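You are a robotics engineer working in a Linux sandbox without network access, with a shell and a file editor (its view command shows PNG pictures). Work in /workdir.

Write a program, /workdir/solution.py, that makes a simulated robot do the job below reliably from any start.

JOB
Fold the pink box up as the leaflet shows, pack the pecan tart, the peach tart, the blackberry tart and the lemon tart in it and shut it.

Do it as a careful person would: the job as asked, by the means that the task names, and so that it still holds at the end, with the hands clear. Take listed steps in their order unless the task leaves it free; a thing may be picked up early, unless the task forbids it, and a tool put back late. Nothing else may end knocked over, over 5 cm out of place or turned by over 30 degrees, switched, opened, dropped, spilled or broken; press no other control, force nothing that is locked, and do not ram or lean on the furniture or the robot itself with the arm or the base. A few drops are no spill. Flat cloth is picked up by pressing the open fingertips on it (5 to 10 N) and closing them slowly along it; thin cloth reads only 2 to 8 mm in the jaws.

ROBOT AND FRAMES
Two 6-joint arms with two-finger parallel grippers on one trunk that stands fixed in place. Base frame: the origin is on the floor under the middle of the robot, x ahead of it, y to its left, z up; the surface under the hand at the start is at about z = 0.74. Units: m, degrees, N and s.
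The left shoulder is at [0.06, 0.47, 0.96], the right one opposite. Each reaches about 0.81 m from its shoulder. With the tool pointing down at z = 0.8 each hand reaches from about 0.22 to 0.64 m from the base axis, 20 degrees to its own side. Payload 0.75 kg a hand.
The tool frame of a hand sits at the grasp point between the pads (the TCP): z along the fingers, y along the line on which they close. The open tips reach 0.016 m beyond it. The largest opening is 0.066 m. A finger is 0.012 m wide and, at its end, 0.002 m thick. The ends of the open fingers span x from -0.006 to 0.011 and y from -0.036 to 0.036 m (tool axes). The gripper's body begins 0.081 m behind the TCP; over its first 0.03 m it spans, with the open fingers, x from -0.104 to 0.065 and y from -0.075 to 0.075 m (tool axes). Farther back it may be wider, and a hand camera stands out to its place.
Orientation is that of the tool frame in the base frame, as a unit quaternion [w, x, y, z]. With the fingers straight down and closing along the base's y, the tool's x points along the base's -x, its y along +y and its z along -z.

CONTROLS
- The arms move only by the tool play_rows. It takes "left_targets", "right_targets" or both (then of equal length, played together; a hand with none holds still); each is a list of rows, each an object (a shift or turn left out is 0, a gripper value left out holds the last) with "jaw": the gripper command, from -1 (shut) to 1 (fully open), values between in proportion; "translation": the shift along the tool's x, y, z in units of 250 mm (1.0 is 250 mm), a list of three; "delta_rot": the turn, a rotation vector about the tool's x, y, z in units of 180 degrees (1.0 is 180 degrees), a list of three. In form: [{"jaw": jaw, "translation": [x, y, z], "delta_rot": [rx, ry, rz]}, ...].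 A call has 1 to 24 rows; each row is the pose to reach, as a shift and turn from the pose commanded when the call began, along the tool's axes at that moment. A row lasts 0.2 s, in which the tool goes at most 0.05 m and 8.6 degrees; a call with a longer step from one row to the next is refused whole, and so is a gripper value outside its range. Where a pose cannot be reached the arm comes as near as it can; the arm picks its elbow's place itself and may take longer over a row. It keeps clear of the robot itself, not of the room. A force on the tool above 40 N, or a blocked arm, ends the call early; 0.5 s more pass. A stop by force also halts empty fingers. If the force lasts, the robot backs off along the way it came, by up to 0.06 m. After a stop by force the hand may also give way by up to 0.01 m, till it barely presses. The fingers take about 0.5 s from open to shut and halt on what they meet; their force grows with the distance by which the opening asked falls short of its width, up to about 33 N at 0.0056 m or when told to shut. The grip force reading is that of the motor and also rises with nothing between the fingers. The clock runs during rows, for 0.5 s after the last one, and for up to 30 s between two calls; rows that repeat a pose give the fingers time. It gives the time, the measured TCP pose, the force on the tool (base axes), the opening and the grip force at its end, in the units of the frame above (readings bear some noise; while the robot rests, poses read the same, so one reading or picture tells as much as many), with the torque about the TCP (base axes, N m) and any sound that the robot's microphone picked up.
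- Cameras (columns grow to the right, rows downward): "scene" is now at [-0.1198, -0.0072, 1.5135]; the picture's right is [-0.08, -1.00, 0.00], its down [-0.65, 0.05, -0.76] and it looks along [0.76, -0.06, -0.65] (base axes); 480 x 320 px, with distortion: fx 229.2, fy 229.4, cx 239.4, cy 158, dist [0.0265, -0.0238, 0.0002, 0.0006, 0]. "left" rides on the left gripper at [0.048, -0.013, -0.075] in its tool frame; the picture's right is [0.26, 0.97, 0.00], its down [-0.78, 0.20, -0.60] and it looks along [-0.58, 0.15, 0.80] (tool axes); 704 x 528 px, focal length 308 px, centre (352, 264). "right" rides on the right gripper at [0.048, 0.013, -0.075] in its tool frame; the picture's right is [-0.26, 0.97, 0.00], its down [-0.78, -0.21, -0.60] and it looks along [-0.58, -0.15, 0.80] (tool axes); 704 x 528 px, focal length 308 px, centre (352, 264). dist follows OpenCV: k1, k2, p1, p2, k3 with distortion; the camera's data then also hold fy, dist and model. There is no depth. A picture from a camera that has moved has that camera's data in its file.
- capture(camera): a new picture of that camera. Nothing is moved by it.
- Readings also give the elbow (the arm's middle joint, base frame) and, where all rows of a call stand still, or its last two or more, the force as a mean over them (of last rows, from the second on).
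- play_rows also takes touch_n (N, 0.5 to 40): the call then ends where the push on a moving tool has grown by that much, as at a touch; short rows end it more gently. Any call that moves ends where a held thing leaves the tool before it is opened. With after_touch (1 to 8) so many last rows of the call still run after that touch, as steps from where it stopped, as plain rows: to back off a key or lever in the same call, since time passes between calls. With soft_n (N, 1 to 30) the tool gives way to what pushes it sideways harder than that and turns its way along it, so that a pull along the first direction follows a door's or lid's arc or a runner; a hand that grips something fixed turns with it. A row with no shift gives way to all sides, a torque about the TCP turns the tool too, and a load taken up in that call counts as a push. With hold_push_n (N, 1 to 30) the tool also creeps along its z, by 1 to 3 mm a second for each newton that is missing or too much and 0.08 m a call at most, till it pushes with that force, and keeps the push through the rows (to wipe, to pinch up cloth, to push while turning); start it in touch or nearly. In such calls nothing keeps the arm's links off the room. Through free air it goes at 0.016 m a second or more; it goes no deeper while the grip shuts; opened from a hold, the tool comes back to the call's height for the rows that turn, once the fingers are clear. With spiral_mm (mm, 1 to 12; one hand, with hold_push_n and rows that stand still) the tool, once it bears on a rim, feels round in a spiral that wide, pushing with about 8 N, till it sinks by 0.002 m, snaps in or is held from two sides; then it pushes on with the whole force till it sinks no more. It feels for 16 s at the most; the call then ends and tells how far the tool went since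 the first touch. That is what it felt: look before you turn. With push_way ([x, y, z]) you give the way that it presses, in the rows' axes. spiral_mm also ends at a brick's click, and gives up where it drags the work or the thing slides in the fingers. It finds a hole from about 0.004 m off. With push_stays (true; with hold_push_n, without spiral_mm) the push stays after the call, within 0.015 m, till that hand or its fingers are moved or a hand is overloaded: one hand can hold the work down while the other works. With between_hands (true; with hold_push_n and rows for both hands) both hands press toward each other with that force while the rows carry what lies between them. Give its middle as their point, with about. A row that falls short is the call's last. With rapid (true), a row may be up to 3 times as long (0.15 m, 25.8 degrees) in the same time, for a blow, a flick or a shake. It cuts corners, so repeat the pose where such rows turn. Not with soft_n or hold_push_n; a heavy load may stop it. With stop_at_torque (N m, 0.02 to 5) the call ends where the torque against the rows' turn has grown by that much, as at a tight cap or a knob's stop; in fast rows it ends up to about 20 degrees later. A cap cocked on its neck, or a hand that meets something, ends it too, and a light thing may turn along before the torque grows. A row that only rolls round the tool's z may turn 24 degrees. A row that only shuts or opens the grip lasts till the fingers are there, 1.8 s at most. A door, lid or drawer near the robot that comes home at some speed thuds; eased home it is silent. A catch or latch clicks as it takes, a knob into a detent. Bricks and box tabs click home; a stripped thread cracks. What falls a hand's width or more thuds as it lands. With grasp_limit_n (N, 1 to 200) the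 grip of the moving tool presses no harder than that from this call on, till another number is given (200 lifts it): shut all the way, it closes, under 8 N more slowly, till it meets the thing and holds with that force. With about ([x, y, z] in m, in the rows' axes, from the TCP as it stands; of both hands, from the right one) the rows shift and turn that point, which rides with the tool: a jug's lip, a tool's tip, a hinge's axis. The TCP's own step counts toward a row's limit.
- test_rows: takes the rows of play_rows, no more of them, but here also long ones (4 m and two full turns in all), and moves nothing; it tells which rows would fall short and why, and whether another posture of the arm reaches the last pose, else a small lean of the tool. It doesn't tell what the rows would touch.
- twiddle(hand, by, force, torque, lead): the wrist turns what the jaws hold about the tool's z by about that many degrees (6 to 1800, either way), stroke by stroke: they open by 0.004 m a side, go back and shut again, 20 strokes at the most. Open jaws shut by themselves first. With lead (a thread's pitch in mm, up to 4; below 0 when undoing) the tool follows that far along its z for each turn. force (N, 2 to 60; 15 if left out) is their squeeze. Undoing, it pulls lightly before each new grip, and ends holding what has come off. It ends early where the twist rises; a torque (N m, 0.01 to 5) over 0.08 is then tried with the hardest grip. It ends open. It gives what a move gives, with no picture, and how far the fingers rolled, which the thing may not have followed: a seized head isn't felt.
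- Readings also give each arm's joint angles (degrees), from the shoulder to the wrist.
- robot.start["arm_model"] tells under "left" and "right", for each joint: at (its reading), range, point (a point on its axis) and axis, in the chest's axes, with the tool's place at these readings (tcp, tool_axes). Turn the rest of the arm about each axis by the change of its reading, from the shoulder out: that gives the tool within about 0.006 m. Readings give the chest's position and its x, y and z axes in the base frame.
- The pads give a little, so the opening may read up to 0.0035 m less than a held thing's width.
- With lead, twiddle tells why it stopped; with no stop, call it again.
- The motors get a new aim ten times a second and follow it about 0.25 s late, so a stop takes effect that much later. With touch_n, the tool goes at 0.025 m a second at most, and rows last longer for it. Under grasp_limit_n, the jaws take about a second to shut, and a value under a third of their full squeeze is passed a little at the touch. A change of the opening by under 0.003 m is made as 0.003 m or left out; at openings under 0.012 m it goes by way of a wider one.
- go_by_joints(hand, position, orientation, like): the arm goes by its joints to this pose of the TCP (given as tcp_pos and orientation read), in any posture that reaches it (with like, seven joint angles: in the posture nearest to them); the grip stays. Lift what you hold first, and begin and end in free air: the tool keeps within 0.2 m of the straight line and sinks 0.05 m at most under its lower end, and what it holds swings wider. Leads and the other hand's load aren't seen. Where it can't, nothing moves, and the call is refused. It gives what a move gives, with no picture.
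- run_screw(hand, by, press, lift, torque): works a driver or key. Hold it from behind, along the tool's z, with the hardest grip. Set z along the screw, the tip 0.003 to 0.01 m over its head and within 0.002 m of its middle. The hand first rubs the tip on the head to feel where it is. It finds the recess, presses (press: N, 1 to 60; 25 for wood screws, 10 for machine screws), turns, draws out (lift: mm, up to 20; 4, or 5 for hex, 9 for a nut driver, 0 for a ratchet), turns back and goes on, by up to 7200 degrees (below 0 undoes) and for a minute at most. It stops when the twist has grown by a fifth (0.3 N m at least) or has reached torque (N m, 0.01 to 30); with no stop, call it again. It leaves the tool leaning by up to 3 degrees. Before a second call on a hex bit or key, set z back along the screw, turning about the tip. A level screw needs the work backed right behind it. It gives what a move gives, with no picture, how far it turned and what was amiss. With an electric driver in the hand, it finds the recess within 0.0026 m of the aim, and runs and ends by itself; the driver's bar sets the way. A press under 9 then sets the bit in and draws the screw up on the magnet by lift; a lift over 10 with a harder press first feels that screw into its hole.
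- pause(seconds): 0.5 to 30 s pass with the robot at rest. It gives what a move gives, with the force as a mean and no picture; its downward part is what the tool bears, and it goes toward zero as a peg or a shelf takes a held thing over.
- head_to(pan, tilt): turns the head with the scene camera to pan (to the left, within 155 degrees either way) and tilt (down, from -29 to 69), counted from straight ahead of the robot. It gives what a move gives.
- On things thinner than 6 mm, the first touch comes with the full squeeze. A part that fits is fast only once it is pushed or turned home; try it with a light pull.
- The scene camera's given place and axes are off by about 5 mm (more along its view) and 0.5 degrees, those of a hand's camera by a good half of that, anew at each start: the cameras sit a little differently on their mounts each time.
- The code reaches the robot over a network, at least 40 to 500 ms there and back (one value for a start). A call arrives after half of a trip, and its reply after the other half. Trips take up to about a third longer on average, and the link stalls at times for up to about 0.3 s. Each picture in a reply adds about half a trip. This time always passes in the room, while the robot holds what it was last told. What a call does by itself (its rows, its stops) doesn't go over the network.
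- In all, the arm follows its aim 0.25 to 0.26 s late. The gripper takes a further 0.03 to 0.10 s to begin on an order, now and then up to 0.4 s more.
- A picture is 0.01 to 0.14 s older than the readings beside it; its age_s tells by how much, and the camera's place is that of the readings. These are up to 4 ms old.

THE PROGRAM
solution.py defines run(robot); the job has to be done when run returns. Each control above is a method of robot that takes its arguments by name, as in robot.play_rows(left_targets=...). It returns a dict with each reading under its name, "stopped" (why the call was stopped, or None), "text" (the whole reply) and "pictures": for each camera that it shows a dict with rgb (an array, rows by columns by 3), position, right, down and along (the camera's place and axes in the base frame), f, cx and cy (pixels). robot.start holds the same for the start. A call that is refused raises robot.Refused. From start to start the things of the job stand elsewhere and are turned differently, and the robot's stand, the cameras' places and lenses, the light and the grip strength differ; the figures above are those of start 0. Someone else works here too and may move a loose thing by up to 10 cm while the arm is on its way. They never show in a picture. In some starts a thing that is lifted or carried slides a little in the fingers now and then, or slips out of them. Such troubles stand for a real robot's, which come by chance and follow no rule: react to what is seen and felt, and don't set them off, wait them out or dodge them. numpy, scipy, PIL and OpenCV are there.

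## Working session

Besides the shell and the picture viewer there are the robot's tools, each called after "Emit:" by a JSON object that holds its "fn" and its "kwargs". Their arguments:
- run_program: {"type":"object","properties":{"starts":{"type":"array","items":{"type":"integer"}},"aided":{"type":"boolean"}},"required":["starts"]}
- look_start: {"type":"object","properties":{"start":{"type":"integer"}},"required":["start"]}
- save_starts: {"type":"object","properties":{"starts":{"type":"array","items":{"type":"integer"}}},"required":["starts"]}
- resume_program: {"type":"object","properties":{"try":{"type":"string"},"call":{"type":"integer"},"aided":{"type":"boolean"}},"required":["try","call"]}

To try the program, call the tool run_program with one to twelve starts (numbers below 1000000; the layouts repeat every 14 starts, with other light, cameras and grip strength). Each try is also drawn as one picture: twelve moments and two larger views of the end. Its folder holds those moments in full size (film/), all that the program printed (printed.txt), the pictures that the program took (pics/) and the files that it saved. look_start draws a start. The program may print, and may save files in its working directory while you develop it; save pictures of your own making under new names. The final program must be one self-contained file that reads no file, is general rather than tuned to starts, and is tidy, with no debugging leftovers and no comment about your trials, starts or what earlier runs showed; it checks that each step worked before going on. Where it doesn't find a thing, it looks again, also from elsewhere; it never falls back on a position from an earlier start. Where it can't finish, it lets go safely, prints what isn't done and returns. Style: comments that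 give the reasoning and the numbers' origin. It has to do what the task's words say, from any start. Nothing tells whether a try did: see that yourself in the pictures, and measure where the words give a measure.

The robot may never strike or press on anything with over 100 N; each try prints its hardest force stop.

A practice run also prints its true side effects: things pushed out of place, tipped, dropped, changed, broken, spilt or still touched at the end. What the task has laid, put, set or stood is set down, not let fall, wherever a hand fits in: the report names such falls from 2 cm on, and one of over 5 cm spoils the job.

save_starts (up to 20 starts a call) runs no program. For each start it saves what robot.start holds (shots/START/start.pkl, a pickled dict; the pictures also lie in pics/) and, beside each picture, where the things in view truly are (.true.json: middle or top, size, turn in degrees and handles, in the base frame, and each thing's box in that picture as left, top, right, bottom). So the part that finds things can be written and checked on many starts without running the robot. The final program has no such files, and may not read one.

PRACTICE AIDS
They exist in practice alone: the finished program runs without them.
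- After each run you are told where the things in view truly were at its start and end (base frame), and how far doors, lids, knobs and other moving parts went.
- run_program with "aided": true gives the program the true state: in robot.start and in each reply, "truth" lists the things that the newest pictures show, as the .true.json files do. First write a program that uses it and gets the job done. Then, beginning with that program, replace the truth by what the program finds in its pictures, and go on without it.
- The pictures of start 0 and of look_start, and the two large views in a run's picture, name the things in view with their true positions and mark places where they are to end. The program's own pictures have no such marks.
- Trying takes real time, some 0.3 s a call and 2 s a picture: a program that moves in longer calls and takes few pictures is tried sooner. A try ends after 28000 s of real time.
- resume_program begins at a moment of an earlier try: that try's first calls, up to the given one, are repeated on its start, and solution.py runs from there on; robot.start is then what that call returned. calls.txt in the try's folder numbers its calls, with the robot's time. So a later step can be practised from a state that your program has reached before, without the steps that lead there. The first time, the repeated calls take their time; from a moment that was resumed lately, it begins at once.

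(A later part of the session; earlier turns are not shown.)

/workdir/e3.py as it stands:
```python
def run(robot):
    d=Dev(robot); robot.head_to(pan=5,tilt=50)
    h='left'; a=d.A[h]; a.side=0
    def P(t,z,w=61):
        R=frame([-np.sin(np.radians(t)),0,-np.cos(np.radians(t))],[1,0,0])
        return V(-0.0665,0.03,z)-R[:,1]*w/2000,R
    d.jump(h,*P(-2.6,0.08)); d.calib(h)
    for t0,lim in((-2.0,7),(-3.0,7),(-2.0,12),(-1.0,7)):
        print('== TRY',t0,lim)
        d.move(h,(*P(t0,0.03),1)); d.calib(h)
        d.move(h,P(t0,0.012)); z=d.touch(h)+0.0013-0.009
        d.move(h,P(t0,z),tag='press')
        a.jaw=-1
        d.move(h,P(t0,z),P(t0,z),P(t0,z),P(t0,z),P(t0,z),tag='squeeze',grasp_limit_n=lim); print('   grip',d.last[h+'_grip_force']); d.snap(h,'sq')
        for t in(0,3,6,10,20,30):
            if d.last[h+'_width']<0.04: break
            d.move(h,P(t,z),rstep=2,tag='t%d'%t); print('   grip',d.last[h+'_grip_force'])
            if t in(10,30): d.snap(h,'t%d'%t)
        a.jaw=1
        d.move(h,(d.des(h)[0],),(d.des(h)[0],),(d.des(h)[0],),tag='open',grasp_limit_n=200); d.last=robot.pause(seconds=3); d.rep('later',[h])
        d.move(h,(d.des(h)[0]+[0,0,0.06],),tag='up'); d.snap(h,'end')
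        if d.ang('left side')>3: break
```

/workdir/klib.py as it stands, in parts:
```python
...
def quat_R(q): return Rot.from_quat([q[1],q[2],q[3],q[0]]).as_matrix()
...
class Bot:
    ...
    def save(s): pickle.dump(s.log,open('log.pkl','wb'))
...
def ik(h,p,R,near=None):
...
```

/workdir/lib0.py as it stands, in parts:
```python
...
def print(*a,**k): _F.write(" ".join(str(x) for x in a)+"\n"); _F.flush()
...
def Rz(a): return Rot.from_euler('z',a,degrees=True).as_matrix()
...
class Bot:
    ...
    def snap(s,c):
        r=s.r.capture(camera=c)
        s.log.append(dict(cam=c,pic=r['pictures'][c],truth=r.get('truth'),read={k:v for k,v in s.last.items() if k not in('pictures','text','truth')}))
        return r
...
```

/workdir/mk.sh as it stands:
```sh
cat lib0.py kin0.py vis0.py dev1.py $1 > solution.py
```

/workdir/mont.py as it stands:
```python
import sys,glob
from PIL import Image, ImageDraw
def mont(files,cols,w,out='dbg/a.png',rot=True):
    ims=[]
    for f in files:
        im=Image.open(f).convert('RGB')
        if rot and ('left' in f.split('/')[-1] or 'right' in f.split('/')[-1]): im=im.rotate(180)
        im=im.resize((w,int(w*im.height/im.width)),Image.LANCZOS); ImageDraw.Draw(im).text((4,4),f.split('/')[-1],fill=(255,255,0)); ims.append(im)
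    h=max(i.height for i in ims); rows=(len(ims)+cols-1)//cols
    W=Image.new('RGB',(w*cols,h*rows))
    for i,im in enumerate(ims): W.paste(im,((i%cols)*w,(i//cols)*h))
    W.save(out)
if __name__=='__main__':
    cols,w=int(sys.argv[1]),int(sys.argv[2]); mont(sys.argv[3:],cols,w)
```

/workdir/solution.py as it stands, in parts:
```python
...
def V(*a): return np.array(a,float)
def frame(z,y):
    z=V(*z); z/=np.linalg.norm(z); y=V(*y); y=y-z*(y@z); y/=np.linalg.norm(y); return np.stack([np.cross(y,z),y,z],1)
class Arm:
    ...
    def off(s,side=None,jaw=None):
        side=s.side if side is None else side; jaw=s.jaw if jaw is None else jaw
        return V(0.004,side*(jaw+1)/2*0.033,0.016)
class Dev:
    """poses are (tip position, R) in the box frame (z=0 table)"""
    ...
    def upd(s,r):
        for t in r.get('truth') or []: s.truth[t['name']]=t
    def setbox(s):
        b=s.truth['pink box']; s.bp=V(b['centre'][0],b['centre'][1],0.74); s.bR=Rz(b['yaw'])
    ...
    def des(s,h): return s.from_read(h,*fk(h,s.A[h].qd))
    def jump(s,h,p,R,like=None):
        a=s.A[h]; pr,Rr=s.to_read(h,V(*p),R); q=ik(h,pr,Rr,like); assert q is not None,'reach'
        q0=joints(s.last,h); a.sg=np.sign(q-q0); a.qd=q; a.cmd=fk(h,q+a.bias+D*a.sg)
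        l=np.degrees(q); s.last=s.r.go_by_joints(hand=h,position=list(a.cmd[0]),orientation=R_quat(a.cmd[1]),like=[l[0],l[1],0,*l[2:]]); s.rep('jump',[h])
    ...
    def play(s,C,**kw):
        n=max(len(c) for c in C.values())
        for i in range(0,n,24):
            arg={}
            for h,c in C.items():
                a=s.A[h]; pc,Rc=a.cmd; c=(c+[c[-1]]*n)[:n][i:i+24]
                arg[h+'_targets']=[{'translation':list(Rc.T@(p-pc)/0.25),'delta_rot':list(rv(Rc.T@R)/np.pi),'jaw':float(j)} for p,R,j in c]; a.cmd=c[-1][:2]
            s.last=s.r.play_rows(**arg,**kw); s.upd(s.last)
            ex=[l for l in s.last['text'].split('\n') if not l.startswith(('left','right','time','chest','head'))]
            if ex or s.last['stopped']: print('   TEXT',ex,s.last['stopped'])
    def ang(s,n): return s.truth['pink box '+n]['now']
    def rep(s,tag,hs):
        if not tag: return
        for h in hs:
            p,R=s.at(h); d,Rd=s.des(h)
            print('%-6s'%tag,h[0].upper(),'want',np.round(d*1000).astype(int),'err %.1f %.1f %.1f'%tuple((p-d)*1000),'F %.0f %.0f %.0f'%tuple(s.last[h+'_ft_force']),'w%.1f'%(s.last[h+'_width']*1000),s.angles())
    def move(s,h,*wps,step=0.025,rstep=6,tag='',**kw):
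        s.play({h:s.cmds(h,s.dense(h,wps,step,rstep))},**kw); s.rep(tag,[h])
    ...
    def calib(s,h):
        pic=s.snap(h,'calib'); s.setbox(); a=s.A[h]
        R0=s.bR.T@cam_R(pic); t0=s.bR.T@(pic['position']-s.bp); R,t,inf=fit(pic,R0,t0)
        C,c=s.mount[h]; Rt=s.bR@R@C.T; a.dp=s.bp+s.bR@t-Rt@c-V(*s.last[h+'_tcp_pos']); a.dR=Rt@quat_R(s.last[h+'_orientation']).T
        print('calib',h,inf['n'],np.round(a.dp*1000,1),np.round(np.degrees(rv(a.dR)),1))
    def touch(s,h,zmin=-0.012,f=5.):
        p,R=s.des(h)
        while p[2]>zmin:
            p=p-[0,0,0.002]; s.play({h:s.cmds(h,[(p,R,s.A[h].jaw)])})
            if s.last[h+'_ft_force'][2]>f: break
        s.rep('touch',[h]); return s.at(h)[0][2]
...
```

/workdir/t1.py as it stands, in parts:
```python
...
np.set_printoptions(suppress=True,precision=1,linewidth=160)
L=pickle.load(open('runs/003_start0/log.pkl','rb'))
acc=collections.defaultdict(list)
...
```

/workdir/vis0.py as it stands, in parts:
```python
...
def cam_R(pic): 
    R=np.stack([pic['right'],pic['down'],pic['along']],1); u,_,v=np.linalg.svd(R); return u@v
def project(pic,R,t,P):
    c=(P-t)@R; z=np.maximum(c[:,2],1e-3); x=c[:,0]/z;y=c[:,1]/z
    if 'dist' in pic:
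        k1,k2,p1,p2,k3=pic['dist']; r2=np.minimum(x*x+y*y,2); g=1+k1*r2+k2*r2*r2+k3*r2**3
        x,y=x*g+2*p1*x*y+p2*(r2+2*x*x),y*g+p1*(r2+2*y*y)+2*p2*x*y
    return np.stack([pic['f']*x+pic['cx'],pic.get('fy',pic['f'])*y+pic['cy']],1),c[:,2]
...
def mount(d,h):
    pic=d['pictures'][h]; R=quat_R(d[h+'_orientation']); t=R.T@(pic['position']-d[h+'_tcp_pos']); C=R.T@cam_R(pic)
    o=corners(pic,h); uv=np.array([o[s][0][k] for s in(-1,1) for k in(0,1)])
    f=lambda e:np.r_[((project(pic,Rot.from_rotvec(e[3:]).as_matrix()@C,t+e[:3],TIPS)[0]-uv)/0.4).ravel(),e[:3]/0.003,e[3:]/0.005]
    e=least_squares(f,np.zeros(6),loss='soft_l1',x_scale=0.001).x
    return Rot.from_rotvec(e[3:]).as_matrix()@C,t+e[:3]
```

Emit:
{"fn": "run_program", "kwargs": {"starts": [0], "aided": true}}

```text
start 0: the program ran to its end; ended at 62 s after 46 calls; force stops 0; side effects: none; picture: runs/011_start0/film.png
truly, at the start (base frame, m): pink box middle [0.462, 0.066, 0.741], turned 5.0 degrees; pecan tart middle [0.445, -0.363, 0.755], turned 66.0 degrees; pink box inside top [0.462, 0.067, 0.743], turned 5.0 degrees; peach tart middle [0.479, -0.288, 0.755], turned 103.0 degrees; blackberry tart middle [0.363, -0.326, 0.755], turned 140.0 degrees; lemon tart middle [0.397, -0.251, 0.755], turned 177.0 degrees; pink box left side middle [0.361, 0.057, 0.741], turned to -0.0 degrees (shut 90.0, open 0.0); pink box left front ear middle [0.37, -0.05, 0.741], turned to -0.0 degrees (shut 90.0, open 0.0); pink box front wall middle [0.472, -0.041, 0.741], turned to -0.0 degrees (shut 90.0, open 0.0); pink box left back ear middle [0.352, 0.163, 0.741], turned to 0.0 degrees (shut 90.0, open 0.0); pink box wall top middle [0.474, -0.07, 0.741], turned to -0.0 degrees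 (shut 90.0, open 0.0); pink box inner wall middle [0.477, -0.098, 0.741], turned to 0.0 degrees (shut 90.0, open 0.0); small baking sheet middle [0.421, -0.307, 0.744], turned 66.0 degrees; pink box back wall middle [0.453, 0.173, 0.741], turned to -0.0 degrees (shut 90.0, open 0.0); pink box right side middle [0.564, 0.075, 0.741], turned to -0.0 degrees (shut 90.0, open 0.0); pink box right front ear middle [0.573, -0.033, 0.741], turned to -0.0 degrees (shut 90.0, open 0.0)
truly, at the end (base frame, m): pink box middle [0.467, 0.056, 0.741], turned 6.0 degrees; pecan tart middle [0.445, -0.363, 0.755], turned 66.0 degrees; pink box inside top [0.466, 0.058, 0.743], turned 6.0 degrees; peach tart middle [0.479, -0.288, 0.755], turned 103.0 degrees; blackberry tart middle [0.363, -0.326, 0.755], turned 140.0 degrees; lemon tart middle [0.397, -0.251, 0.755], turned 177.0 degrees; pink box left side middle [0.366, 0.046, 0.748], turned to 14.6 degrees (shut 90.0, open 0.0); pink box left back ear middle [0.355, 0.152, 0.748], turned to 0.4 degrees (shut 90.0, open 0.0); pink box back wall middle [0.456, 0.163, 0.742], turned to 0.0 degrees (shut 90.0, open 0.0); pink box left front ear middle [0.377, -0.061, 0.748], turned to 0.5 degrees (shut 90.0, open 0.0); pink box front wall middle [0.477, -0.05, 0.742], turned to 0.2 degrees (shut 90.0, open 0.0); pink box left lid wing middle [0.354, 0.259, 0.742], turned to 0.1 degrees (shut 90.0, open 0.0); pink box wall top middle [0.48, -0.079, 0.742], turned to -0.0 degrees (shut 90.0, open 0.0); pink box right side middle [0.568, 0.067, 0.742], turned to 0.0 degrees (shut 90.0, open 0.0); pink box lid middle [0.446, 0.265, 0.742], turned to -0.0 degrees (shut 90.0, open 0.0); pink box right back ear middle [0.557, 0.173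, 0.742], turned to 0.3 degrees (shut 90.0, open 0.0)
truly, parts that move: pink box left side turns from 90 (shut) to 0 (open) degrees: -0 at the start, -0 to 38.6 on the way, 14.6 at the end; pink box left front ear turns from 90 (shut) to 0 (open) degrees: -0 at the start, -0 to 0.5 on the way, 0.5 at the end; pink box front wall turns from 90 (shut) to 0 (open) degrees: -0 at the start, -0 to 0.5 on the way, 0.2 at the end; pink box left back ear turns from 90 (shut) to 0 (open) degrees: 0 at the start, 0 to 0.4 on the way, 0.4 at the end; pink box wall top turns from 90 (shut) to 0 (open) degrees: -0 at the start, -0 to -0 on the way, -0 at the end; pink box inner wall turns from 90 (shut) to 0 (open) degrees: 0 at the start, 0 to 0 on the way, -0 at the end; pink box back wall turns from 90 (shut) to 0 (open) degrees: -0 at the start, -0 to 0.1 on the way, 0 at the end; pink box right side turns from 90 (shut) to 0 (open) degrees: -0 at the start, -0 to -0 on the way, 0 at the end
```

```bash
cd /workdir && cut -c1-170 runs/011_start0/log.txt
```

```text
jump   L want [-97  30  79] err 1.1 -0.6 -0.6 F 6 -9 -3 w66.0  box462,66,741 y5
calib left 191 [-2.  -3.9  2. ] [-0.4 -0.5  0.2]
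== TRY -2.0 7
calib left 179 [-2.4 -4.   2.2] [-0.3 -0.5  0.1]
touch  L want [-97  30   3] err -2.2 0.5 -0.5 F -3 5 6 w66.0  box462,66,741 y5
press  L want [-97  30  -6] err 0.9 -3.4 8.0 F -5 6 18 w65.6  box465,63,741 y5
squeeze L want [-97  30  -6] err 3.6 -4.1 8.1 F -4 4 16 w60.8  box466,62,741 y5
   grip 5.5
t0     L want [-97  30  -5] err 3.5 -4.3 8.1 F -4 6 12 w60.8 LS=3 box466,62,741 y5
   grip 5.3
t3     L want [-97  30  -4] err 3.4 -4.6 8.2 F -5 5 14 w60.8 LS=6 box466,62,741 y5
   grip 4.7
t6     L want [-97  30  -2] err 3.4 -4.8 8.6 F -5 6 14 w60.4 LS=10 box466,62,741 y5
   grip 4.3
t10    L want [-97  30   0] err 5.2 -4.6 7.9 F -1 2 11 w51.2  box464,62,741 y5
   grip 0.0
t20    L want [-95  30   5] err 3.4 -0.0 3.2 F 0 0 4 w19.6  box450,65,741 y4
   grip 0.0
open   L want [-95  30   5] err -6.8 -7.3 10.4 F -10 8 17 w64.4  box461,59,741 y5
later  L want [-95  30   5] err -6.5 -7.5 10.4 F -8 6 16 w64.4  box461,59,741 y5
up     L want [-95  30  65] err 0.3 3.1 -3.6 F 1 -1 -4 w65.6  box462,60,741 y5
== TRY -3.0 7
calib left 167 [-1.7 -4.7  2.6] [-0.1 -0.6  0.1]
touch  L want [-97  30   0] err 0.5 -0.6 1.7 F -5 9 9 w65.6  box462,60,741 y5
press  L want [-97  30  -7] err 0.8 -0.9 9.2 F -10 14 22 w66.0  box462,59,741 y5
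squeeze L want [-97  30  -7] err 0.5 -3.2 9.3 F -9 11 20 w60.8  box462,57,741 y5
   grip 5.3
t0     L want [-97  30  -6] err 1.0 -4.4 8.9 F -5 8 15 w60.8 LS=3 box463,57,741 y5
   grip 4.9
t3     L want [-97  30  -4] err 1.1 -4.8 8.8 F -7 8 15 w60.8 LS=7 box463,57,741 y5
   grip 4.0
t6     L want [-97  30  -2] err 1.3 -5.1 9.0 F -6 7 16 w60.4 LS=10 box463,57,741 y6
   grip 6.7
t10    L want [-97  30   0] err 1.2 -5.4 9.3 F -6 6 14 w60.0 LS=15 box463,57,741 y6
   grip 5.5
t20    L want [-95  30   5] err 1.6 -6.0 9.9 F -6 5 15 w59.2 LS=27 box463,57,741 y6
   grip 4.6
t30    L want [-93  30  10] err 1.0 -6.3 10.1 F -7 4 12 w56.0 LS=39 box463,57,741 y6
   grip 3.7
open   L want [-93  30  10] err -4.2 -8.1 12.8 F -5 4 4 w65.2 LS=15 box466,56,741 y6
later  L want [-93  30  10] err -4.0 -8.3 13.0 F -3 2 4 w65.6 LS=15 box467,56,741 y6
up     L want [-93  30  70] err -2.3 -0.2 -2.7 F 1 -1 -4 w65.6 LS=15 box467,56,741 y6
```

```bash
cd /workdir
cat > e4.py <<'EOF'
def run(robot):
    d=Dev(robot)
    h='left'; a=d.A[h]; a.side=0
    def P(t,z,w=61):
        R=frame([-np.sin(np.radians(t)),0,-np.cos(np.radians(t))],[1,0,0])
        return V(-0.0665,0.03,z)-R[:,1]*w/2000,R
    d.jump(h,*P(-2.6,0.07)); d.calib(h)
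    def hold(n=3): return [(d.des(h)[0],)]*n
    for tmax in(30,0,10,20,30,40):
        print('== TRY',tmax)
        d.move(h,(*P(-2,0.06),1)); d.setbox()
        d.move(h,P(-2,0.012)); z=d.touch(h)+0.0013-0.008
        d.move(h,P(-2,z),tag='press')
        a.jaw=-1
        d.move(h,*hold(8),tag='squeeze',grasp_limit_n=6); d.move(h,*hold(8),tag='squeeze'); print('   grip',d.last[h+'_grip_force']); d.snap(h,'sq')
        for t in range(10,tmax+1,10):
            d.move(h,P(t,z,d.last[h+'_width']*1000),rstep=3,tag='t%d'%t); print('   grip',d.last[h+'_grip_force'])
        d.snap(h,'t%d'%tmax)
        d.move(h,(d.des(h)[0]+[0,0,0.012],),tag='unload')
        a.jaw=1
        d.move(h,*hold(),tag='open',grasp_limit_n=200); d.last=robot.pause(seconds=3); d.rep('later',[h])
        d.move(h,(d.des(h)[0]+[0,0,0.06],),tag='up'); d.snap(h,'end')
EOF
sh mk.sh e4.py; tail -3 runs/011_start0/calls.txt | cut -c1-200
```

```text
44 60.6 s pause
45 62.0 s play_rows
46 62.1 s capture
```

Emit:
{"fn": "resume_program", "kwargs": {"try": "011_start0", "call": 46, "aided": true}}

```text
start 0: the program crashed; ended at 195 s after 85 calls; force stops 0; side effects: tart box is still touched; tart box left side is still touched; picture: runs/012_start0/film.png
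truly, at the start (base frame, m): pink box middle [0.462, 0.066, 0.741], turned 5.0 degrees; pecan tart middle [0.445, -0.363, 0.755], turned 66.0 degrees; pink box inside top [0.462, 0.067, 0.743], turned 5.0 degrees; peach tart middle [0.479, -0.288, 0.755], turned 103.0 degrees; blackberry tart middle [0.363, -0.326, 0.755], turned 140.0 degrees; lemon tart middle [0.397, -0.251, 0.755], turned 177.0 degrees; pink box left side middle [0.361, 0.057, 0.741], turned to -0.0 degrees (shut 90.0, open 0.0); pink box left front ear middle [0.37, -0.05, 0.741], turned to -0.0 degrees (shut 90.0, open 0.0); pink box front wall middle [0.472, -0.041, 0.741], turned to -0.0 degrees (shut 90.0, open 0.0); pink box left back ear middle [0.352, 0.163, 0.741], turned to 0.0 degrees (shut 90.0, open 0.0); pink box wall top middle [0.474, -0.07, 0.741], turned to -0.0 degrees (shut 90.0, open 0.0); pink box inner wall middle [0.477, -0.098, 0.741], turned to 0.0 degrees (shut 90.0, open 0.0); small baking sheet middle [0.421, -0.307, 0.744], turned 66.0 degrees; pink box back wall middle [0.453, 0.173, 0.741], turned to -0.0 degrees (shut 90.0, open 0.0); pink box right side middle [0.564, 0.075, 0.741], turned to -0.0 degrees (shut 90.0, open 0.0); pink box right front ear middle [0.573, -0.033, 0.741], turned to -0.0 degrees (shut 90.0, open 0.0)
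truly, at the end (base frame, m): pink box middle [0.5, 0.054, 0.741], turned 7.0 degrees; pecan tart middle [0.445, -0.363, 0.755], turned 66.0 degrees; peach tart middle [0.479, -0.288, 0.755], turned 103.0 degrees; blackberry tart middle [0.363, -0.326, 0.755], turned 140.0 degrees; lemon tart middle [0.397, -0.251, 0.755], turned 177.0 degrees; pink box left side middle [0.408, 0.043, 0.761], turned to 51.0 degrees (shut 90.0, open 0.0); pink box left back ear middle [0.396, 0.149, 0.761], turned to 0.3 degrees (shut 90.0, open 0.0); pink box back wall middle [0.488, 0.16, 0.742], turned to 0.1 degrees (shut 90.0, open 0.0); pink box left front ear middle [0.421, -0.064, 0.761], turned to 0.4 degrees (shut 90.0, open 0.0); pink box front wall middle [0.513, -0.053, 0.742], turned to 0.2 degrees (shut 90.0, open 0.0); pink box wall top middle [0.516, -0.081, 0.742], turned to -0.1 degrees (shut 90.0, open 0.0); pink box left lid wing middle [0.384, 0.254, 0.742], turned to 0.1 degrees (shut 90.0, open 0.0); pink box right side middle [0.602, 0.066, 0.742], turned to 0.3 degrees (shut 90.0, open 0.0); pink box lid middle [0.476, 0.262, 0.742], turned to -0.1 degrees (shut 90.0, open 0.0); pink box right back ear middle [0.589, 0.172, 0.742], turned to 0.3 degrees (shut 90.0, open 0.0); pink box inner wall middle [0.519, -0.11, 0.742], turned to -0.0 degrees (shut 90.0, open 0.0)
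truly, parts that move: pink box left side turns from 90 (shut) to 0 (open) degrees: -0 at the start, -0 to 51.9 on the way, 51 at the end; pink box left front ear turns from 90 (shut) to 0 (open) degrees: -0 at the start, -0 to 0.5 on the way, 0.4 at the end; pink box front wall turns from 90 (shut) to 0 (open) degrees: -0 at the start, -0 to 0.5 on the way, 0.2 at the end; pink box left back ear turns from 90 (shut) to 0 (open) degrees: 0 at the start, 0 to 0.4 on the way, 0.3 at the end; pink box wall top turns from 90 (shut) to 0 (open) degrees: -0 at the start, -0.1 to -0 on the way, -0.1 at the end; pink box inner wall turns from 90 (shut) to 0 (open) degrees: 0 at the start, 0 to 0 on the way, -0 at the end; pink box back wall turns from 90 (shut) to 0 (open) degrees: -0 at the start, -0 to 0.2 on the way, 0.1 at the end; pink box right side turns from 90 (shut) to 0 (open) degrees: -0 at the start, -0 to 0.3 on the way, 0.3 at the end
Traceback (most recent call last):
  File "solution.py", line 280, in run
    d.move(h,P(t,z,d.last[h+'_width']*1000),rstep=3,tag='t%d'%t); print('   grip',d.last[h+'_grip_force'])
    ~~~~~~^^^^^^^^^^^^^^^^^^^^^^^^^^^^^^^^^^^^^^^^^^^^^^^^^^^^^^
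  File "solution.py", line 236, in move
    s.play({h:s.cmds(h,s.dense(h,wps,step,rstep))},**kw); s.rep(tag,[h])
              ~~~~~~^^^^^^^^^^^^^^^^^^^^^^^^^^^^^
  File "solution.py", line 215, in cmds
    assert (q>QLO).all() and (q<QHI).all(),('limit',h,np.degrees(q))
           ^^^^^^^^^^^^^^^^^^^^^^^^^^^^^^^
AssertionError: ('limit', 'left', array([ 39.5737,  72.4909,  29.5342,  21.5313,  99.3026, -44.2009]))
```

```bash
cd /workdir && cut -c1-170 runs/012*/log.txt
```

```text
jump   L want [-97  30  69] err 0.2 -0.5 -1.6 F 6 -8 -3 w65.6 LS=15 box467,56,741 y6
calib left 168 [-1.7 -4.6  3.6] [-0.1 -0.2  0.3]
== TRY 30
touch  L want [-97  30   3] err -0.4 -0.6 0.2 F -1 2 6 w65.6 LS=15 box467,56,741 y6
press  L want [-97  30  -5] err -0.0 -0.9 7.6 F -8 9 18 w65.2 LS=15 box467,56,741 y6
squeeze L want [-97  30  -5] err 2.1 -4.3 7.4 F -3 3 16 w54.4 LS=15 box468,54,741 y6
squeeze L want [-97  30  -5] err 2.2 -4.3 7.4 F -3 3 16 w54.4 LS=15 box469,54,741 y6
   grip 6.7
t10    L want [-93  30   1] err -1.3 -5.3 8.5 F -6 5 12 w53.6 LS=29 box469,54,741 y6
   grip 3.4
t20    L want [-92  30   6] err -1.1 -5.8 9.0 F -6 7 13 w52.4 LS=41 box469,54,741 y6
   grip 5.7
t30    L want [-89  30  10] err -1.4 -6.2 9.4 F -7 7 13 w50.4 LS=52 box469,54,741 y6
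   grip 3.9
unload L want [-89  30  22] err -3.4 -0.2 -1.1 F 5 -5 -2 w43.2 LS=47 box472,59,741 y6
open   L want [-89  30  22] err -4.4 -1.1 1.7 F 4 -3 2 w65.6 LS=23 box475,59,741 y6
later  L want [-89  30  22] err -4.5 -1.1 1.8 F 2 -2 3 w65.6 LS=23 box475,59,741 y6
up     L want [-89  30  82] err -2.2 -0.3 -3.4 F 4 -4 -4 w66.0 LS=23 box475,59,741 y6
== TRY 0
touch  L want [-97  30   1] err 2.2 -1.9 2.2 F -4 7 9 w65.6 LS=23 box475,58,741 y6
press  L want [-97  30  -5] err 2.4 -2.0 7.7 F -8 10 18 w66.0 LS=23 box476,58,741 y6
squeeze L want [-97  30  -5] err 2.9 -4.3 7.7 F -6 6 13 w55.2 LS=24 box474,56,741 y6
squeeze L want [-97  30  -5] err 3.1 -4.5 7.7 F -6 6 14 w55.2 LS=24 box474,56,741 y6
   grip 7.2
unload L want [-97  30   7] err -0.2 -1.7 -1.2 F 3 -6 -6 w41.6 LS=24 box478,57,741 y6
open   L want [-97  30   7] err -0.5 -1.9 -0.1 F -3 4 0 w66.0 LS=24 box480,57,741 y6
later  L want [-97  30   7] err -0.4 -2.0 0.1 F -2 2 -0 w66.0 LS=24 box480,57,741 y6
up     L want [-97  30  67] err -2.5 0.0 -2.2 F 1 -0 -5 w66.0 LS=24 box480,57,741 y6
== TRY 10
touch  L want [-97  30   3] err 0.2 -0.7 0.3 F -5 5 6 w66.0 LS=24 box480,57,741 y6
press  L want [-97  30  -5] err 1.6 -2.0 7.5 F -8 8 15 w65.6 LS=24 box481,56,741 y7
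squeeze L want [-97  30  -5] err 3.7 -3.7 7.8 F -6 6 13 w54.4 LS=25 box480,55,741 y7
squeeze L want [-97  30  -5] err 3.8 -3.8 7.8 F -5 6 12 w54.4 LS=25 box480,54,741 y7
   grip 6.1
t10    L want [-93  30   1] err 0.2 -5.0 8.3 F -6 7 14 w50.4 LS=40 box480,54,741 y7
   grip 4.6
unload L want [-93  30  13] err -0.6 -2.0 -1.0 F 8 -10 -3 w39.6 LS=28 box490,57,742 y7
open   L want [-93  30  13] err -0.3 -2.1 1.4 F 2 0 -1 w65.6 LS=24 box492,57,741 y7
later  L want [-93  30  13] err -0.3 -2.1 1.3 F 1 -0 0 w65.6 LS=24 box492,57,741 y7
up     L want [-93  30  73] err -2.6 1.0 -2.6 F 1 -1 -5 w65.6 LS=24 box492,57,741 y7
== TRY 20
touch  L want [-97  30   3] err 1.2 0.0 0.5 F -6 7 6 w65.6 LS=24 box492,57,741 y7
press  L want [-97  30  -4] err 2.6 -1.1 7.5 F -9 11 17 w66.0 LS=24 box493,56,741 y7
squeeze L want [-97  30  -4] err 3.0 -3.6 7.5 F -5 6 14 w54.8 LS=25 box491,54,741 y7
squeeze L want [-97  30  -4] err 3.3 -3.9 7.5 F -6 6 13 w54.8 LS=25 box491,53,741 y7
   grip 6.7
t10    L want [-93  30   1] err -0.0 -4.8 7.7 F -7 7 13 w51.2 LS=40 box491,53,741 y7
   grip 5.1
t20    L want [-91  30   5] err -2.0 -5.6 8.3 F -7 6 12 w47.6 LS=51 box492,54,741 y7
   grip 4.5
unload L want [-91  30  17] err -3.5 -0.9 0.3 F 0 -1 -2 w39.2 LS=39 box499,57,741 y7
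open   L want [-91  30  17] err -1.1 -0.4 1.9 F -2 2 -2 w66.0 LS=25 box499,57,742 y7
later  L want [-91  30  17] err -0.6 -0.5 2.8 F -2 1 -2 w66.0 LS=25 box499,57,742 y7
up     L want [-91  30  77] err -1.5 0.6 -2.9 F 4 -3 -4 w66.0 LS=25 box499,57,742 y7
== TRY 30
touch  L want [-97  30   3] err 1.1 -0.4 0.5 F -5 7 6 w65.6 LS=25 box499,57,741 y7
press  L want [-97  30  -4] err 1.8 -1.1 7.4 F -10 12 16 w66.0 LS=25 box500,56,741 y6
squeeze L want [-97  30  -4] err 4.2 -4.0 7.5 F -2 3 13 w54.0 LS=26 box499,54,741 y7
squeeze L want [-97  30  -4] err 4.2 -4.1 7.5 F -2 2 14 w54.0 LS=26 box499,54,741 y7
   grip 6.7
t10    L want [-93  30   1] err 0.5 -5.0 8.0 F -3 1 11 w50.0 LS=41 box499,54,741 y7
   grip 4.9
t20    L want [-90  30   5] err -3.5 -5.4 8.1 F -8 6 10 w43.6 LS=51 box500,54,741 y7
   grip 3.8
```

```bash
cd /workdir && cat > e5.py <<'EOF'
def run(robot):
    d=Dev(robot); d.bp=V(0,0,0); d.bR=np.eye(3)
    L=d.A['left']; 
    # right camera looks along +y at the left hand
    Rr=frame([0.15,0.7,-0.6],[-1,0,0])
    C,c=d.mount['right']
    # choose the hand pose so that the camera looks level along (0.3,1,0)
    al=V(0.35,1,-0.0); al/=np.linalg.norm(al); dn=V(0,0,1.); Cw=np.stack([np.cross(dn,al),dn,al],1); Rr=Cw@C.T
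    if Rr[2,2]>0: dn=-dn; Cw=np.stack([np.cross(dn,al),dn,al],1); Rr=Cw@C.T
    cam=V(0.30,-0.10,0.93)
    d.jump('left',cam+al*0.22+[0,0,-0.03],frame([0,0,-1],al))
    d.jump('right',cam-Rr@c+Rr@d.A['right'].off(),Rr)
    az=np.degrees(np.arctan2(al[1],al[0]))
    for roll in(0,-90,-180):
        for jaw in(1,-1):
            R=Rz(roll)@frame([0,0,-1],-al); 
            if jaw==1: d.jump('left',cam+al*0.22+[0,0,-0.03],R)
            p=d.des('left')[0]; d.move('left',(p,R,jaw),(p,R,jaw),(p,R,jaw),tag='x'); d.snap('right','r%d_j%d'%(roll,jaw))
    pickle.dump((d.log,d.mount),open('log.pkl','wb'))
EOF
sh mk.sh e5.py
```

```text
(no output)
```

Emit:
{"fn": "run_program", "kwargs": {"starts": [0], "aided": true}}

```text
start 0: the program ran to its end; ended at 31 s after 17 calls; force stops 0; side effects: none; picture: runs/013_start0/film.png
truly, at the start (base frame, m): pink box middle [0.462, 0.066, 0.741], turned 5.0 degrees; pecan tart middle [0.445, -0.363, 0.755], turned 66.0 degrees; pink box inside top [0.462, 0.067, 0.743], turned 5.0 degrees; peach tart middle [0.479, -0.288, 0.755], turned 103.0 degrees; blackberry tart middle [0.363, -0.326, 0.755], turned 140.0 degrees; lemon tart middle [0.397, -0.251, 0.755], turned 177.0 degrees; pink box left side middle [0.361, 0.057, 0.741], turned to -0.0 degrees (shut 90.0, open 0.0); pink box left front ear middle [0.37, -0.05, 0.741], turned to -0.0 degrees (shut 90.0, open 0.0); pink box front wall middle [0.472, -0.041, 0.741], turned to -0.0 degrees (shut 90.0, open 0.0); pink box left back ear middle [0.352, 0.163, 0.741], turned to 0.0 degrees (shut 90.0, open 0.0); pink box wall top middle [0.474, -0.07, 0.741], turned to -0.0 degrees (shut 90.0, open 0.0); pink box inner wall middle [0.477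, -0.098, 0.741], turned to 0.0 degrees (shut 90.0, open 0.0); small baking sheet middle [0.421, -0.307, 0.744], turned 66.0 degrees; pink box back wall middle [0.453, 0.173, 0.741], turned to -0.0 degrees (shut 90.0, open 0.0); pink box right side middle [0.564, 0.075, 0.741], turned to -0.0 degrees (shut 90.0, open 0.0); pink box right front ear middle [0.573, -0.033, 0.741], turned to -0.0 degrees (shut 90.0, open 0.0)
truly, at the end (base frame, m): pink box middle [0.462, 0.066, 0.741], turned 5.0 degrees; pecan tart middle [0.445, -0.363, 0.755], turned 66.0 degrees; pink box inside top [0.462, 0.067, 0.743], turned 5.0 degrees; peach tart middle [0.479, -0.288, 0.755], turned 103.0 degrees; blackberry tart middle [0.363, -0.326, 0.755], turned 140.0 degrees; lemon tart middle [0.397, -0.251, 0.755], turned 177.0 degrees; pink box left side middle [0.361, 0.057, 0.741], turned to -0.0 degrees (shut 90.0, open 0.0); pink box left front ear middle [0.37, -0.05, 0.741], turned to -0.0 degrees (shut 90.0, open 0.0); pink box left back ear middle [0.352, 0.163, 0.741], turned to 0.0 degrees (shut 90.0, open 0.0); pink box back wall middle [0.453, 0.173, 0.741], turned to -0.0 degrees (shut 90.0, open 0.0); pink box front wall middle [0.472, -0.041, 0.741], turned to -0.0 degrees (shut 90.0, open 0.0); pink box wall top middle [0.474, -0.07, 0.741], turned to -0.0 degrees (shut 90.0, open 0.0); pink box left lid wing middle [0.353, 0.27, 0.741], turned to 0.0 degrees (shut 90.0, open 0.0); pink box inner wall middle [0.477, -0.098, 0.741], turned to 0.0 degrees (shut 90.0, open 0.0); pink box lid middle [0.444, 0.274, 0.741], turned to 0.0 degrees (shut 90.0, open 0.0); pink box right side middle [0.564, 0.075, 0.741], turned to -0.0 degrees (shut 90.0, open 0.0)
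truly, parts that move: pink box left side turns from 90 (shut) to 0 (open) degrees: -0 at the start, -0 to -0 on the way, -0 at the end; pink box left front ear turns from 90 (shut) to 0 (open) degrees: -0 at the start, -0 to -0 on the way, -0 at the end; pink box front wall turns from 90 (shut) to 0 (open) degrees: -0 at the start, -0 to -0 on the way, -0 at the end; pink box left back ear turns from 90 (shut) to 0 (open) degrees: 0 at the start, 0 to 0 on the way, 0 at the end; pink box wall top turns from 90 (shut) to 0 (open) degrees: -0 at the start, -0 to -0 on the way, -0 at the end; pink box inner wall turns from 90 (shut) to 0 (open) degrees: 0 at the start, 0 to 0 on the way, 0 at the end; pink box back wall turns from 90 (shut) to 0 (open) degrees: -0 at the start, -0 to -0 on the way, -0 at the end; pink box right side turns from 90 (shut) to 0 (open) degrees: -0 at the start, -0 to -0 on the way, -0 at the end
```

```bash
cd /workdir && cut -c1-170 runs/013*/log.txt; python3 mont.py 3 600 runs/013*/s0*.png
```

```text
jump   L want [373 108 900] err 0.6 -1.0 -0.2 F 8 -8 -1 w66.0  box462,66,741 y5
jump   R want [335  -7 913] err 1.0 0.1 0.2 F -0 1 1 w66.0  box462,66,741 y5
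jump   L want [373 108 900] err 0.7 -0.9 0.0 F 6 -9 -1 w66.0  box462,66,741 y5
x      L want [373 108 900] err 0.6 -0.8 0.2 F 6 -7 -0 w66.0  box462,66,741 y5
x      L want [373 108 900] err 0.1 -0.8 0.7 F 4 -4 -1 w0.0  box462,66,741 y5
jump   L want [373 108 900] err -0.5 0.6 -1.4 F -5 6 -1 w0.0  box462,66,741 y5
x      L want [373 108 900] err -0.3 0.4 -1.5 F 1 -2 1 w66.0  box462,66,741 y5
x      L want [373 108 900] err 0.3 -0.2 -1.6 F 2 -2 1 w0.0  box462,66,741 y5
jump   L want [373 108 900] err -1.2 0.5 -1.5 F -5 6 -1 w0.0  box462,66,741 y5
x      L want [373 108 900] err -1.0 -0.4 -1.6 F 3 -4 2 w66.0  box462,66,741 y5
x      L want [373 108 900] err -1.1 -0.3 -1.7 F 1 -2 0 w0.0  box462,66,741 y5
```

View /workdir/dbg/a.png

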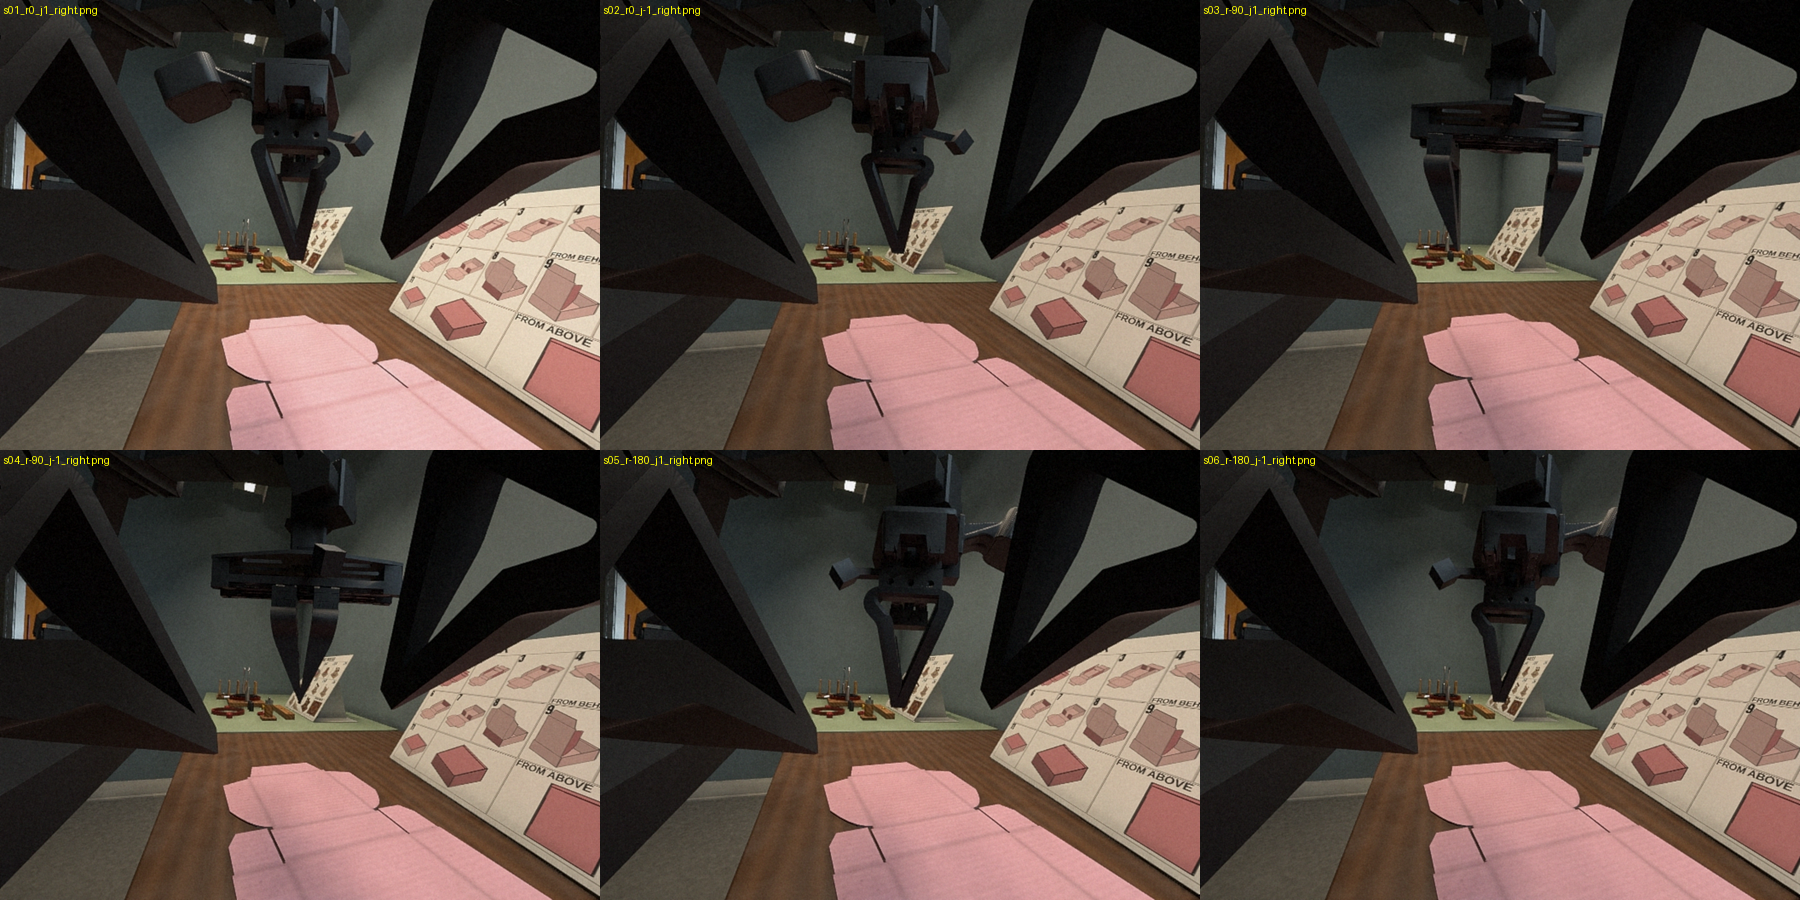

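```bash
cd /workdir && cat > t5.py <<'EOF'
exec(open('klib.py').read()); exec(open('vis0.py').read())
import glob
log,mt=pickle.load(open(glob.glob('runs/013*')[0]+'/log.pkl','rb'))
out=[]
for i,ax,off in((1,0,0.0),(3,1,0.0),(2,1,0.0)):
    e=log[i]; pic=e['pic']; rd=e['read']; R=quat_R(rd['left_orientation']); p=np.array(rd['left_tcp_pos'])
    u=np.arange(-0.11,0.11,0.0004); v=np.arange(-0.2,0.04,0.0004); U,W=np.meshgrid(u,v); P=np.zeros(U.shape+(3,)); P[...,ax]=U; P[...,2]=W; P[...,1-ax]=off
    uv,_=project(pic,cam_R(pic),np.array(pic['position']),P.reshape(-1,3)@R.T+p)
    im=cv2.remap(pic['rgb'],uv[:,0].reshape(U.shape).astype('f4'),uv[:,1].reshape(U.shape).astype('f4'),cv2.INTER_CUBIC)
    im=(255*(im/255.)**0.45).astype('u1')
    for x in range(-100,101,20): cv2.line(im,(int((x/1000+0.11)/0.0004),0),(int((x/1000+0.11)/0.0004),600),(255,255,0) if x==0 else (0,200,255),1); cv2.putText(im,str(x),(int((x/1000+0.11)/0.0004)+2,595),0,0.4,(255,255,0))
    for z in range(-180,40,20): cv2.line(im,(0,int((z/1000+0.2)/0.0004)),(550,int((z/1000+0.2)/0.0004)),(255,255,0) if z==0 else (0,200,255),1); cv2.putText(im,str(z),(2,int((z/1000+0.2)/0.0004)-2),0,0.4,(255,255,0))
    out.append(im)
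Image.fromarray(np.hstack(out)).save('dbg/a.png')
EOF
python3 t5.py
```

```text
(no output)
```

View /workdir/dbg/a.png

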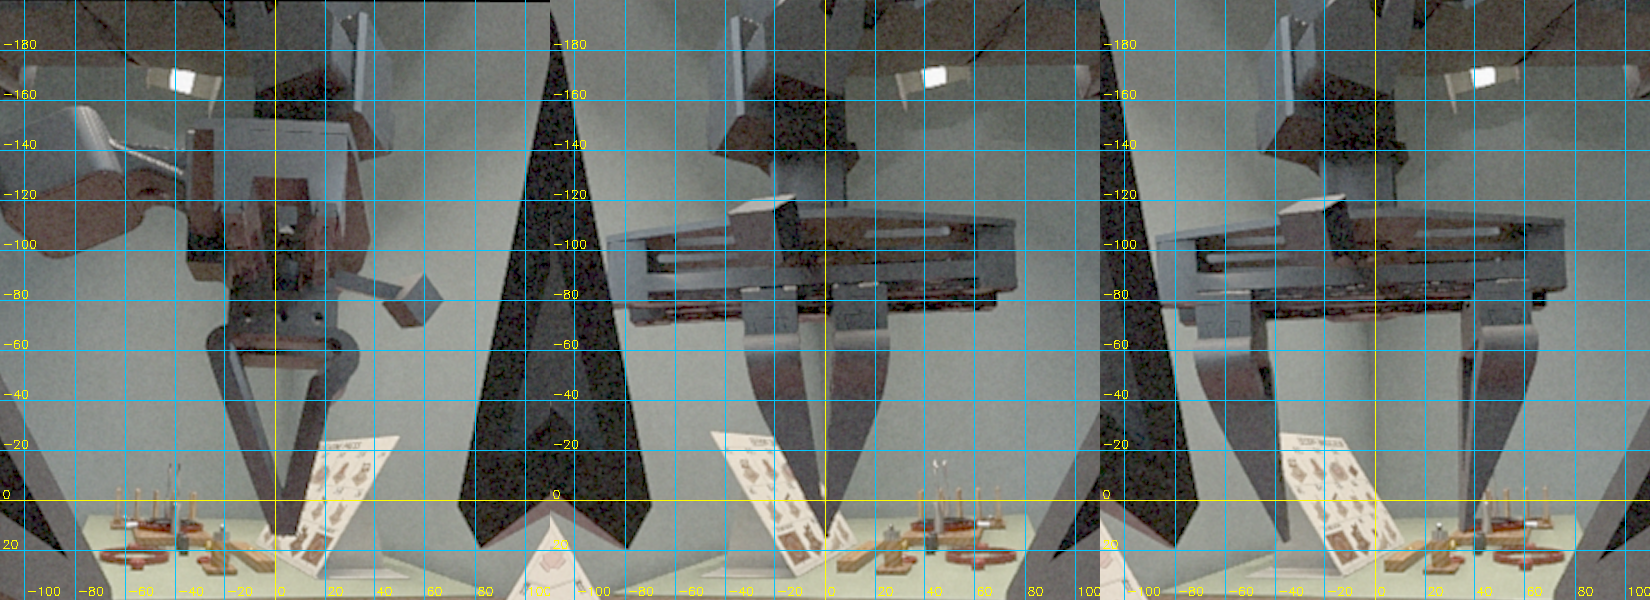

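```bash
cd /workdir
python3 - <<'EOF'
s=open('dev1.py').read()
s=s.replace("""            s.last=s.r.play_rows(**arg,**kw); s.upd(s.last)
""","""            s.last=s.r.play_rows(**arg,**kw); s.upd(s.last)
            for h in C:
                qm=s.qm(h); qc=ik(h,*s.A[h].cmd,qm)
                if qm is not None and qc is not None: open('id.txt','a').write(json.dumps([h,list(qm),list(qc),list(s.last[h+'_ft_force']),list(s.last[h+'_wrist_torque'])])+'\\n')
""")
open('dev1.py','w').write(s)
EOF
cat > e4.py <<'EOF'
def run(robot):
    d=Dev(robot)
    h='left'; a=d.A[h]; a.side=0; L=0.051
    def P(t,z,w,dd):
        R=frame([-np.sin(np.radians(t)),0,-np.cos(np.radians(t))],[1,0,0])
        return V(-0.0765+dd,0.03,z)-R[:,1]*w/2,R
    def hold(n=3): return [(d.des(h)[0],)]*n
    def release():
        d.move(h,(d.des(h)[0]+[0,0,0.004],),(d.des(h)[0]+[0,0,0.004],)); a.jaw=1
        d.move(h,*hold(),tag='open',grasp_limit_n=200)
        d.move(h,(d.des(h)[0]+d.des(h)[1][:,2]*-0.07,),tag='up'); d.last=robot.pause(seconds=2); d.snap(h,'end'); d.rep('later',[h]); d.setbox()
    d.jump(h,*P(-2.6,0.07,0.066,0.013)); d.calib(h)
    for k in range(3):
        a0=np.radians(d.ang('left side')); dd=min(0.060-L*np.cos(a0),0.022); s0=L*np.sin(a0)
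        if a0>np.radians(43): break
        print('== PINCH',np.degrees(a0),dd)
        d.move(h,(*P(-1,0.06,0.066,dd),1)); d.move(h,P(-1,0.012,0.066,dd)); z=d.touch(h)+0.0006-0.010
        d.move(h,P(-1,z,0.066,dd),tag='press')
        a.jaw=-1; w=dd+L*np.cos(a0)
        d.move(h,*[P(-1,z,w,dd)]*8,tag='squeeze',grasp_limit_n=5)
        for b in np.radians(np.arange(np.degrees(a0)+12,120,12)):
            e=V(dd+L*np.cos(b),L*np.sin(b)); w=np.sqrt(e@e-s0**2); t=np.degrees(np.arctan2(e[1],e[0])-np.arctan2(s0,w))
            if t>46: break
            d.move(h,P(t,z,w,dd),rstep=3,tag='t%d a%d w%d'%(t,np.degrees(b),w*1000))
        d.snap(h,'top'); release()
    for tmax in(0,15,30,45):
        print('== CLOSE',tmax); a0=np.radians(d.ang('left side'))
        dd=0.008
        d.move(h,(*P(0,0.07,0.066,dd+0.003),1)); d.move(h,P(0,0.012,0.066,dd)); z=d.touch(h)-0.007
        d.move(h,P(0,z,0.066,dd),tag='press')
        for w in(0.05,0.04,0.03,0.02,0.012):
            d.move(h,(*P(0,z,w,dd),w/0.033-1),tag='w%d'%(w*1000),grasp_limit_n=10)
        d.move(h,(*P(0,0.018,0.003,0.0015),-1),*[P(0,0.018,0.003,0.0015)]*4,tag='grip')
        for t in range(15,tmax+1,15):
            R=P(t,0,0,0)[1]; d.move(h,(V(-0.0765,0.03,0.0015)-R[:,2]*0.017,R),rstep=3,tag='t%d'%t)
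        d.snap(h,'top'); a.jaw=1
        d.move(h,*hold(),tag='open',grasp_limit_n=200)
        d.move(h,(d.des(h)[0]+d.des(h)[1][:,2]*-0.07,),tag='up'); d.last=robot.pause(seconds=10); d.snap(h,'end'); d.rep('later',[h]); d.setbox()
EOF
sh mk.sh e4.py
```

```text
(no output)
```

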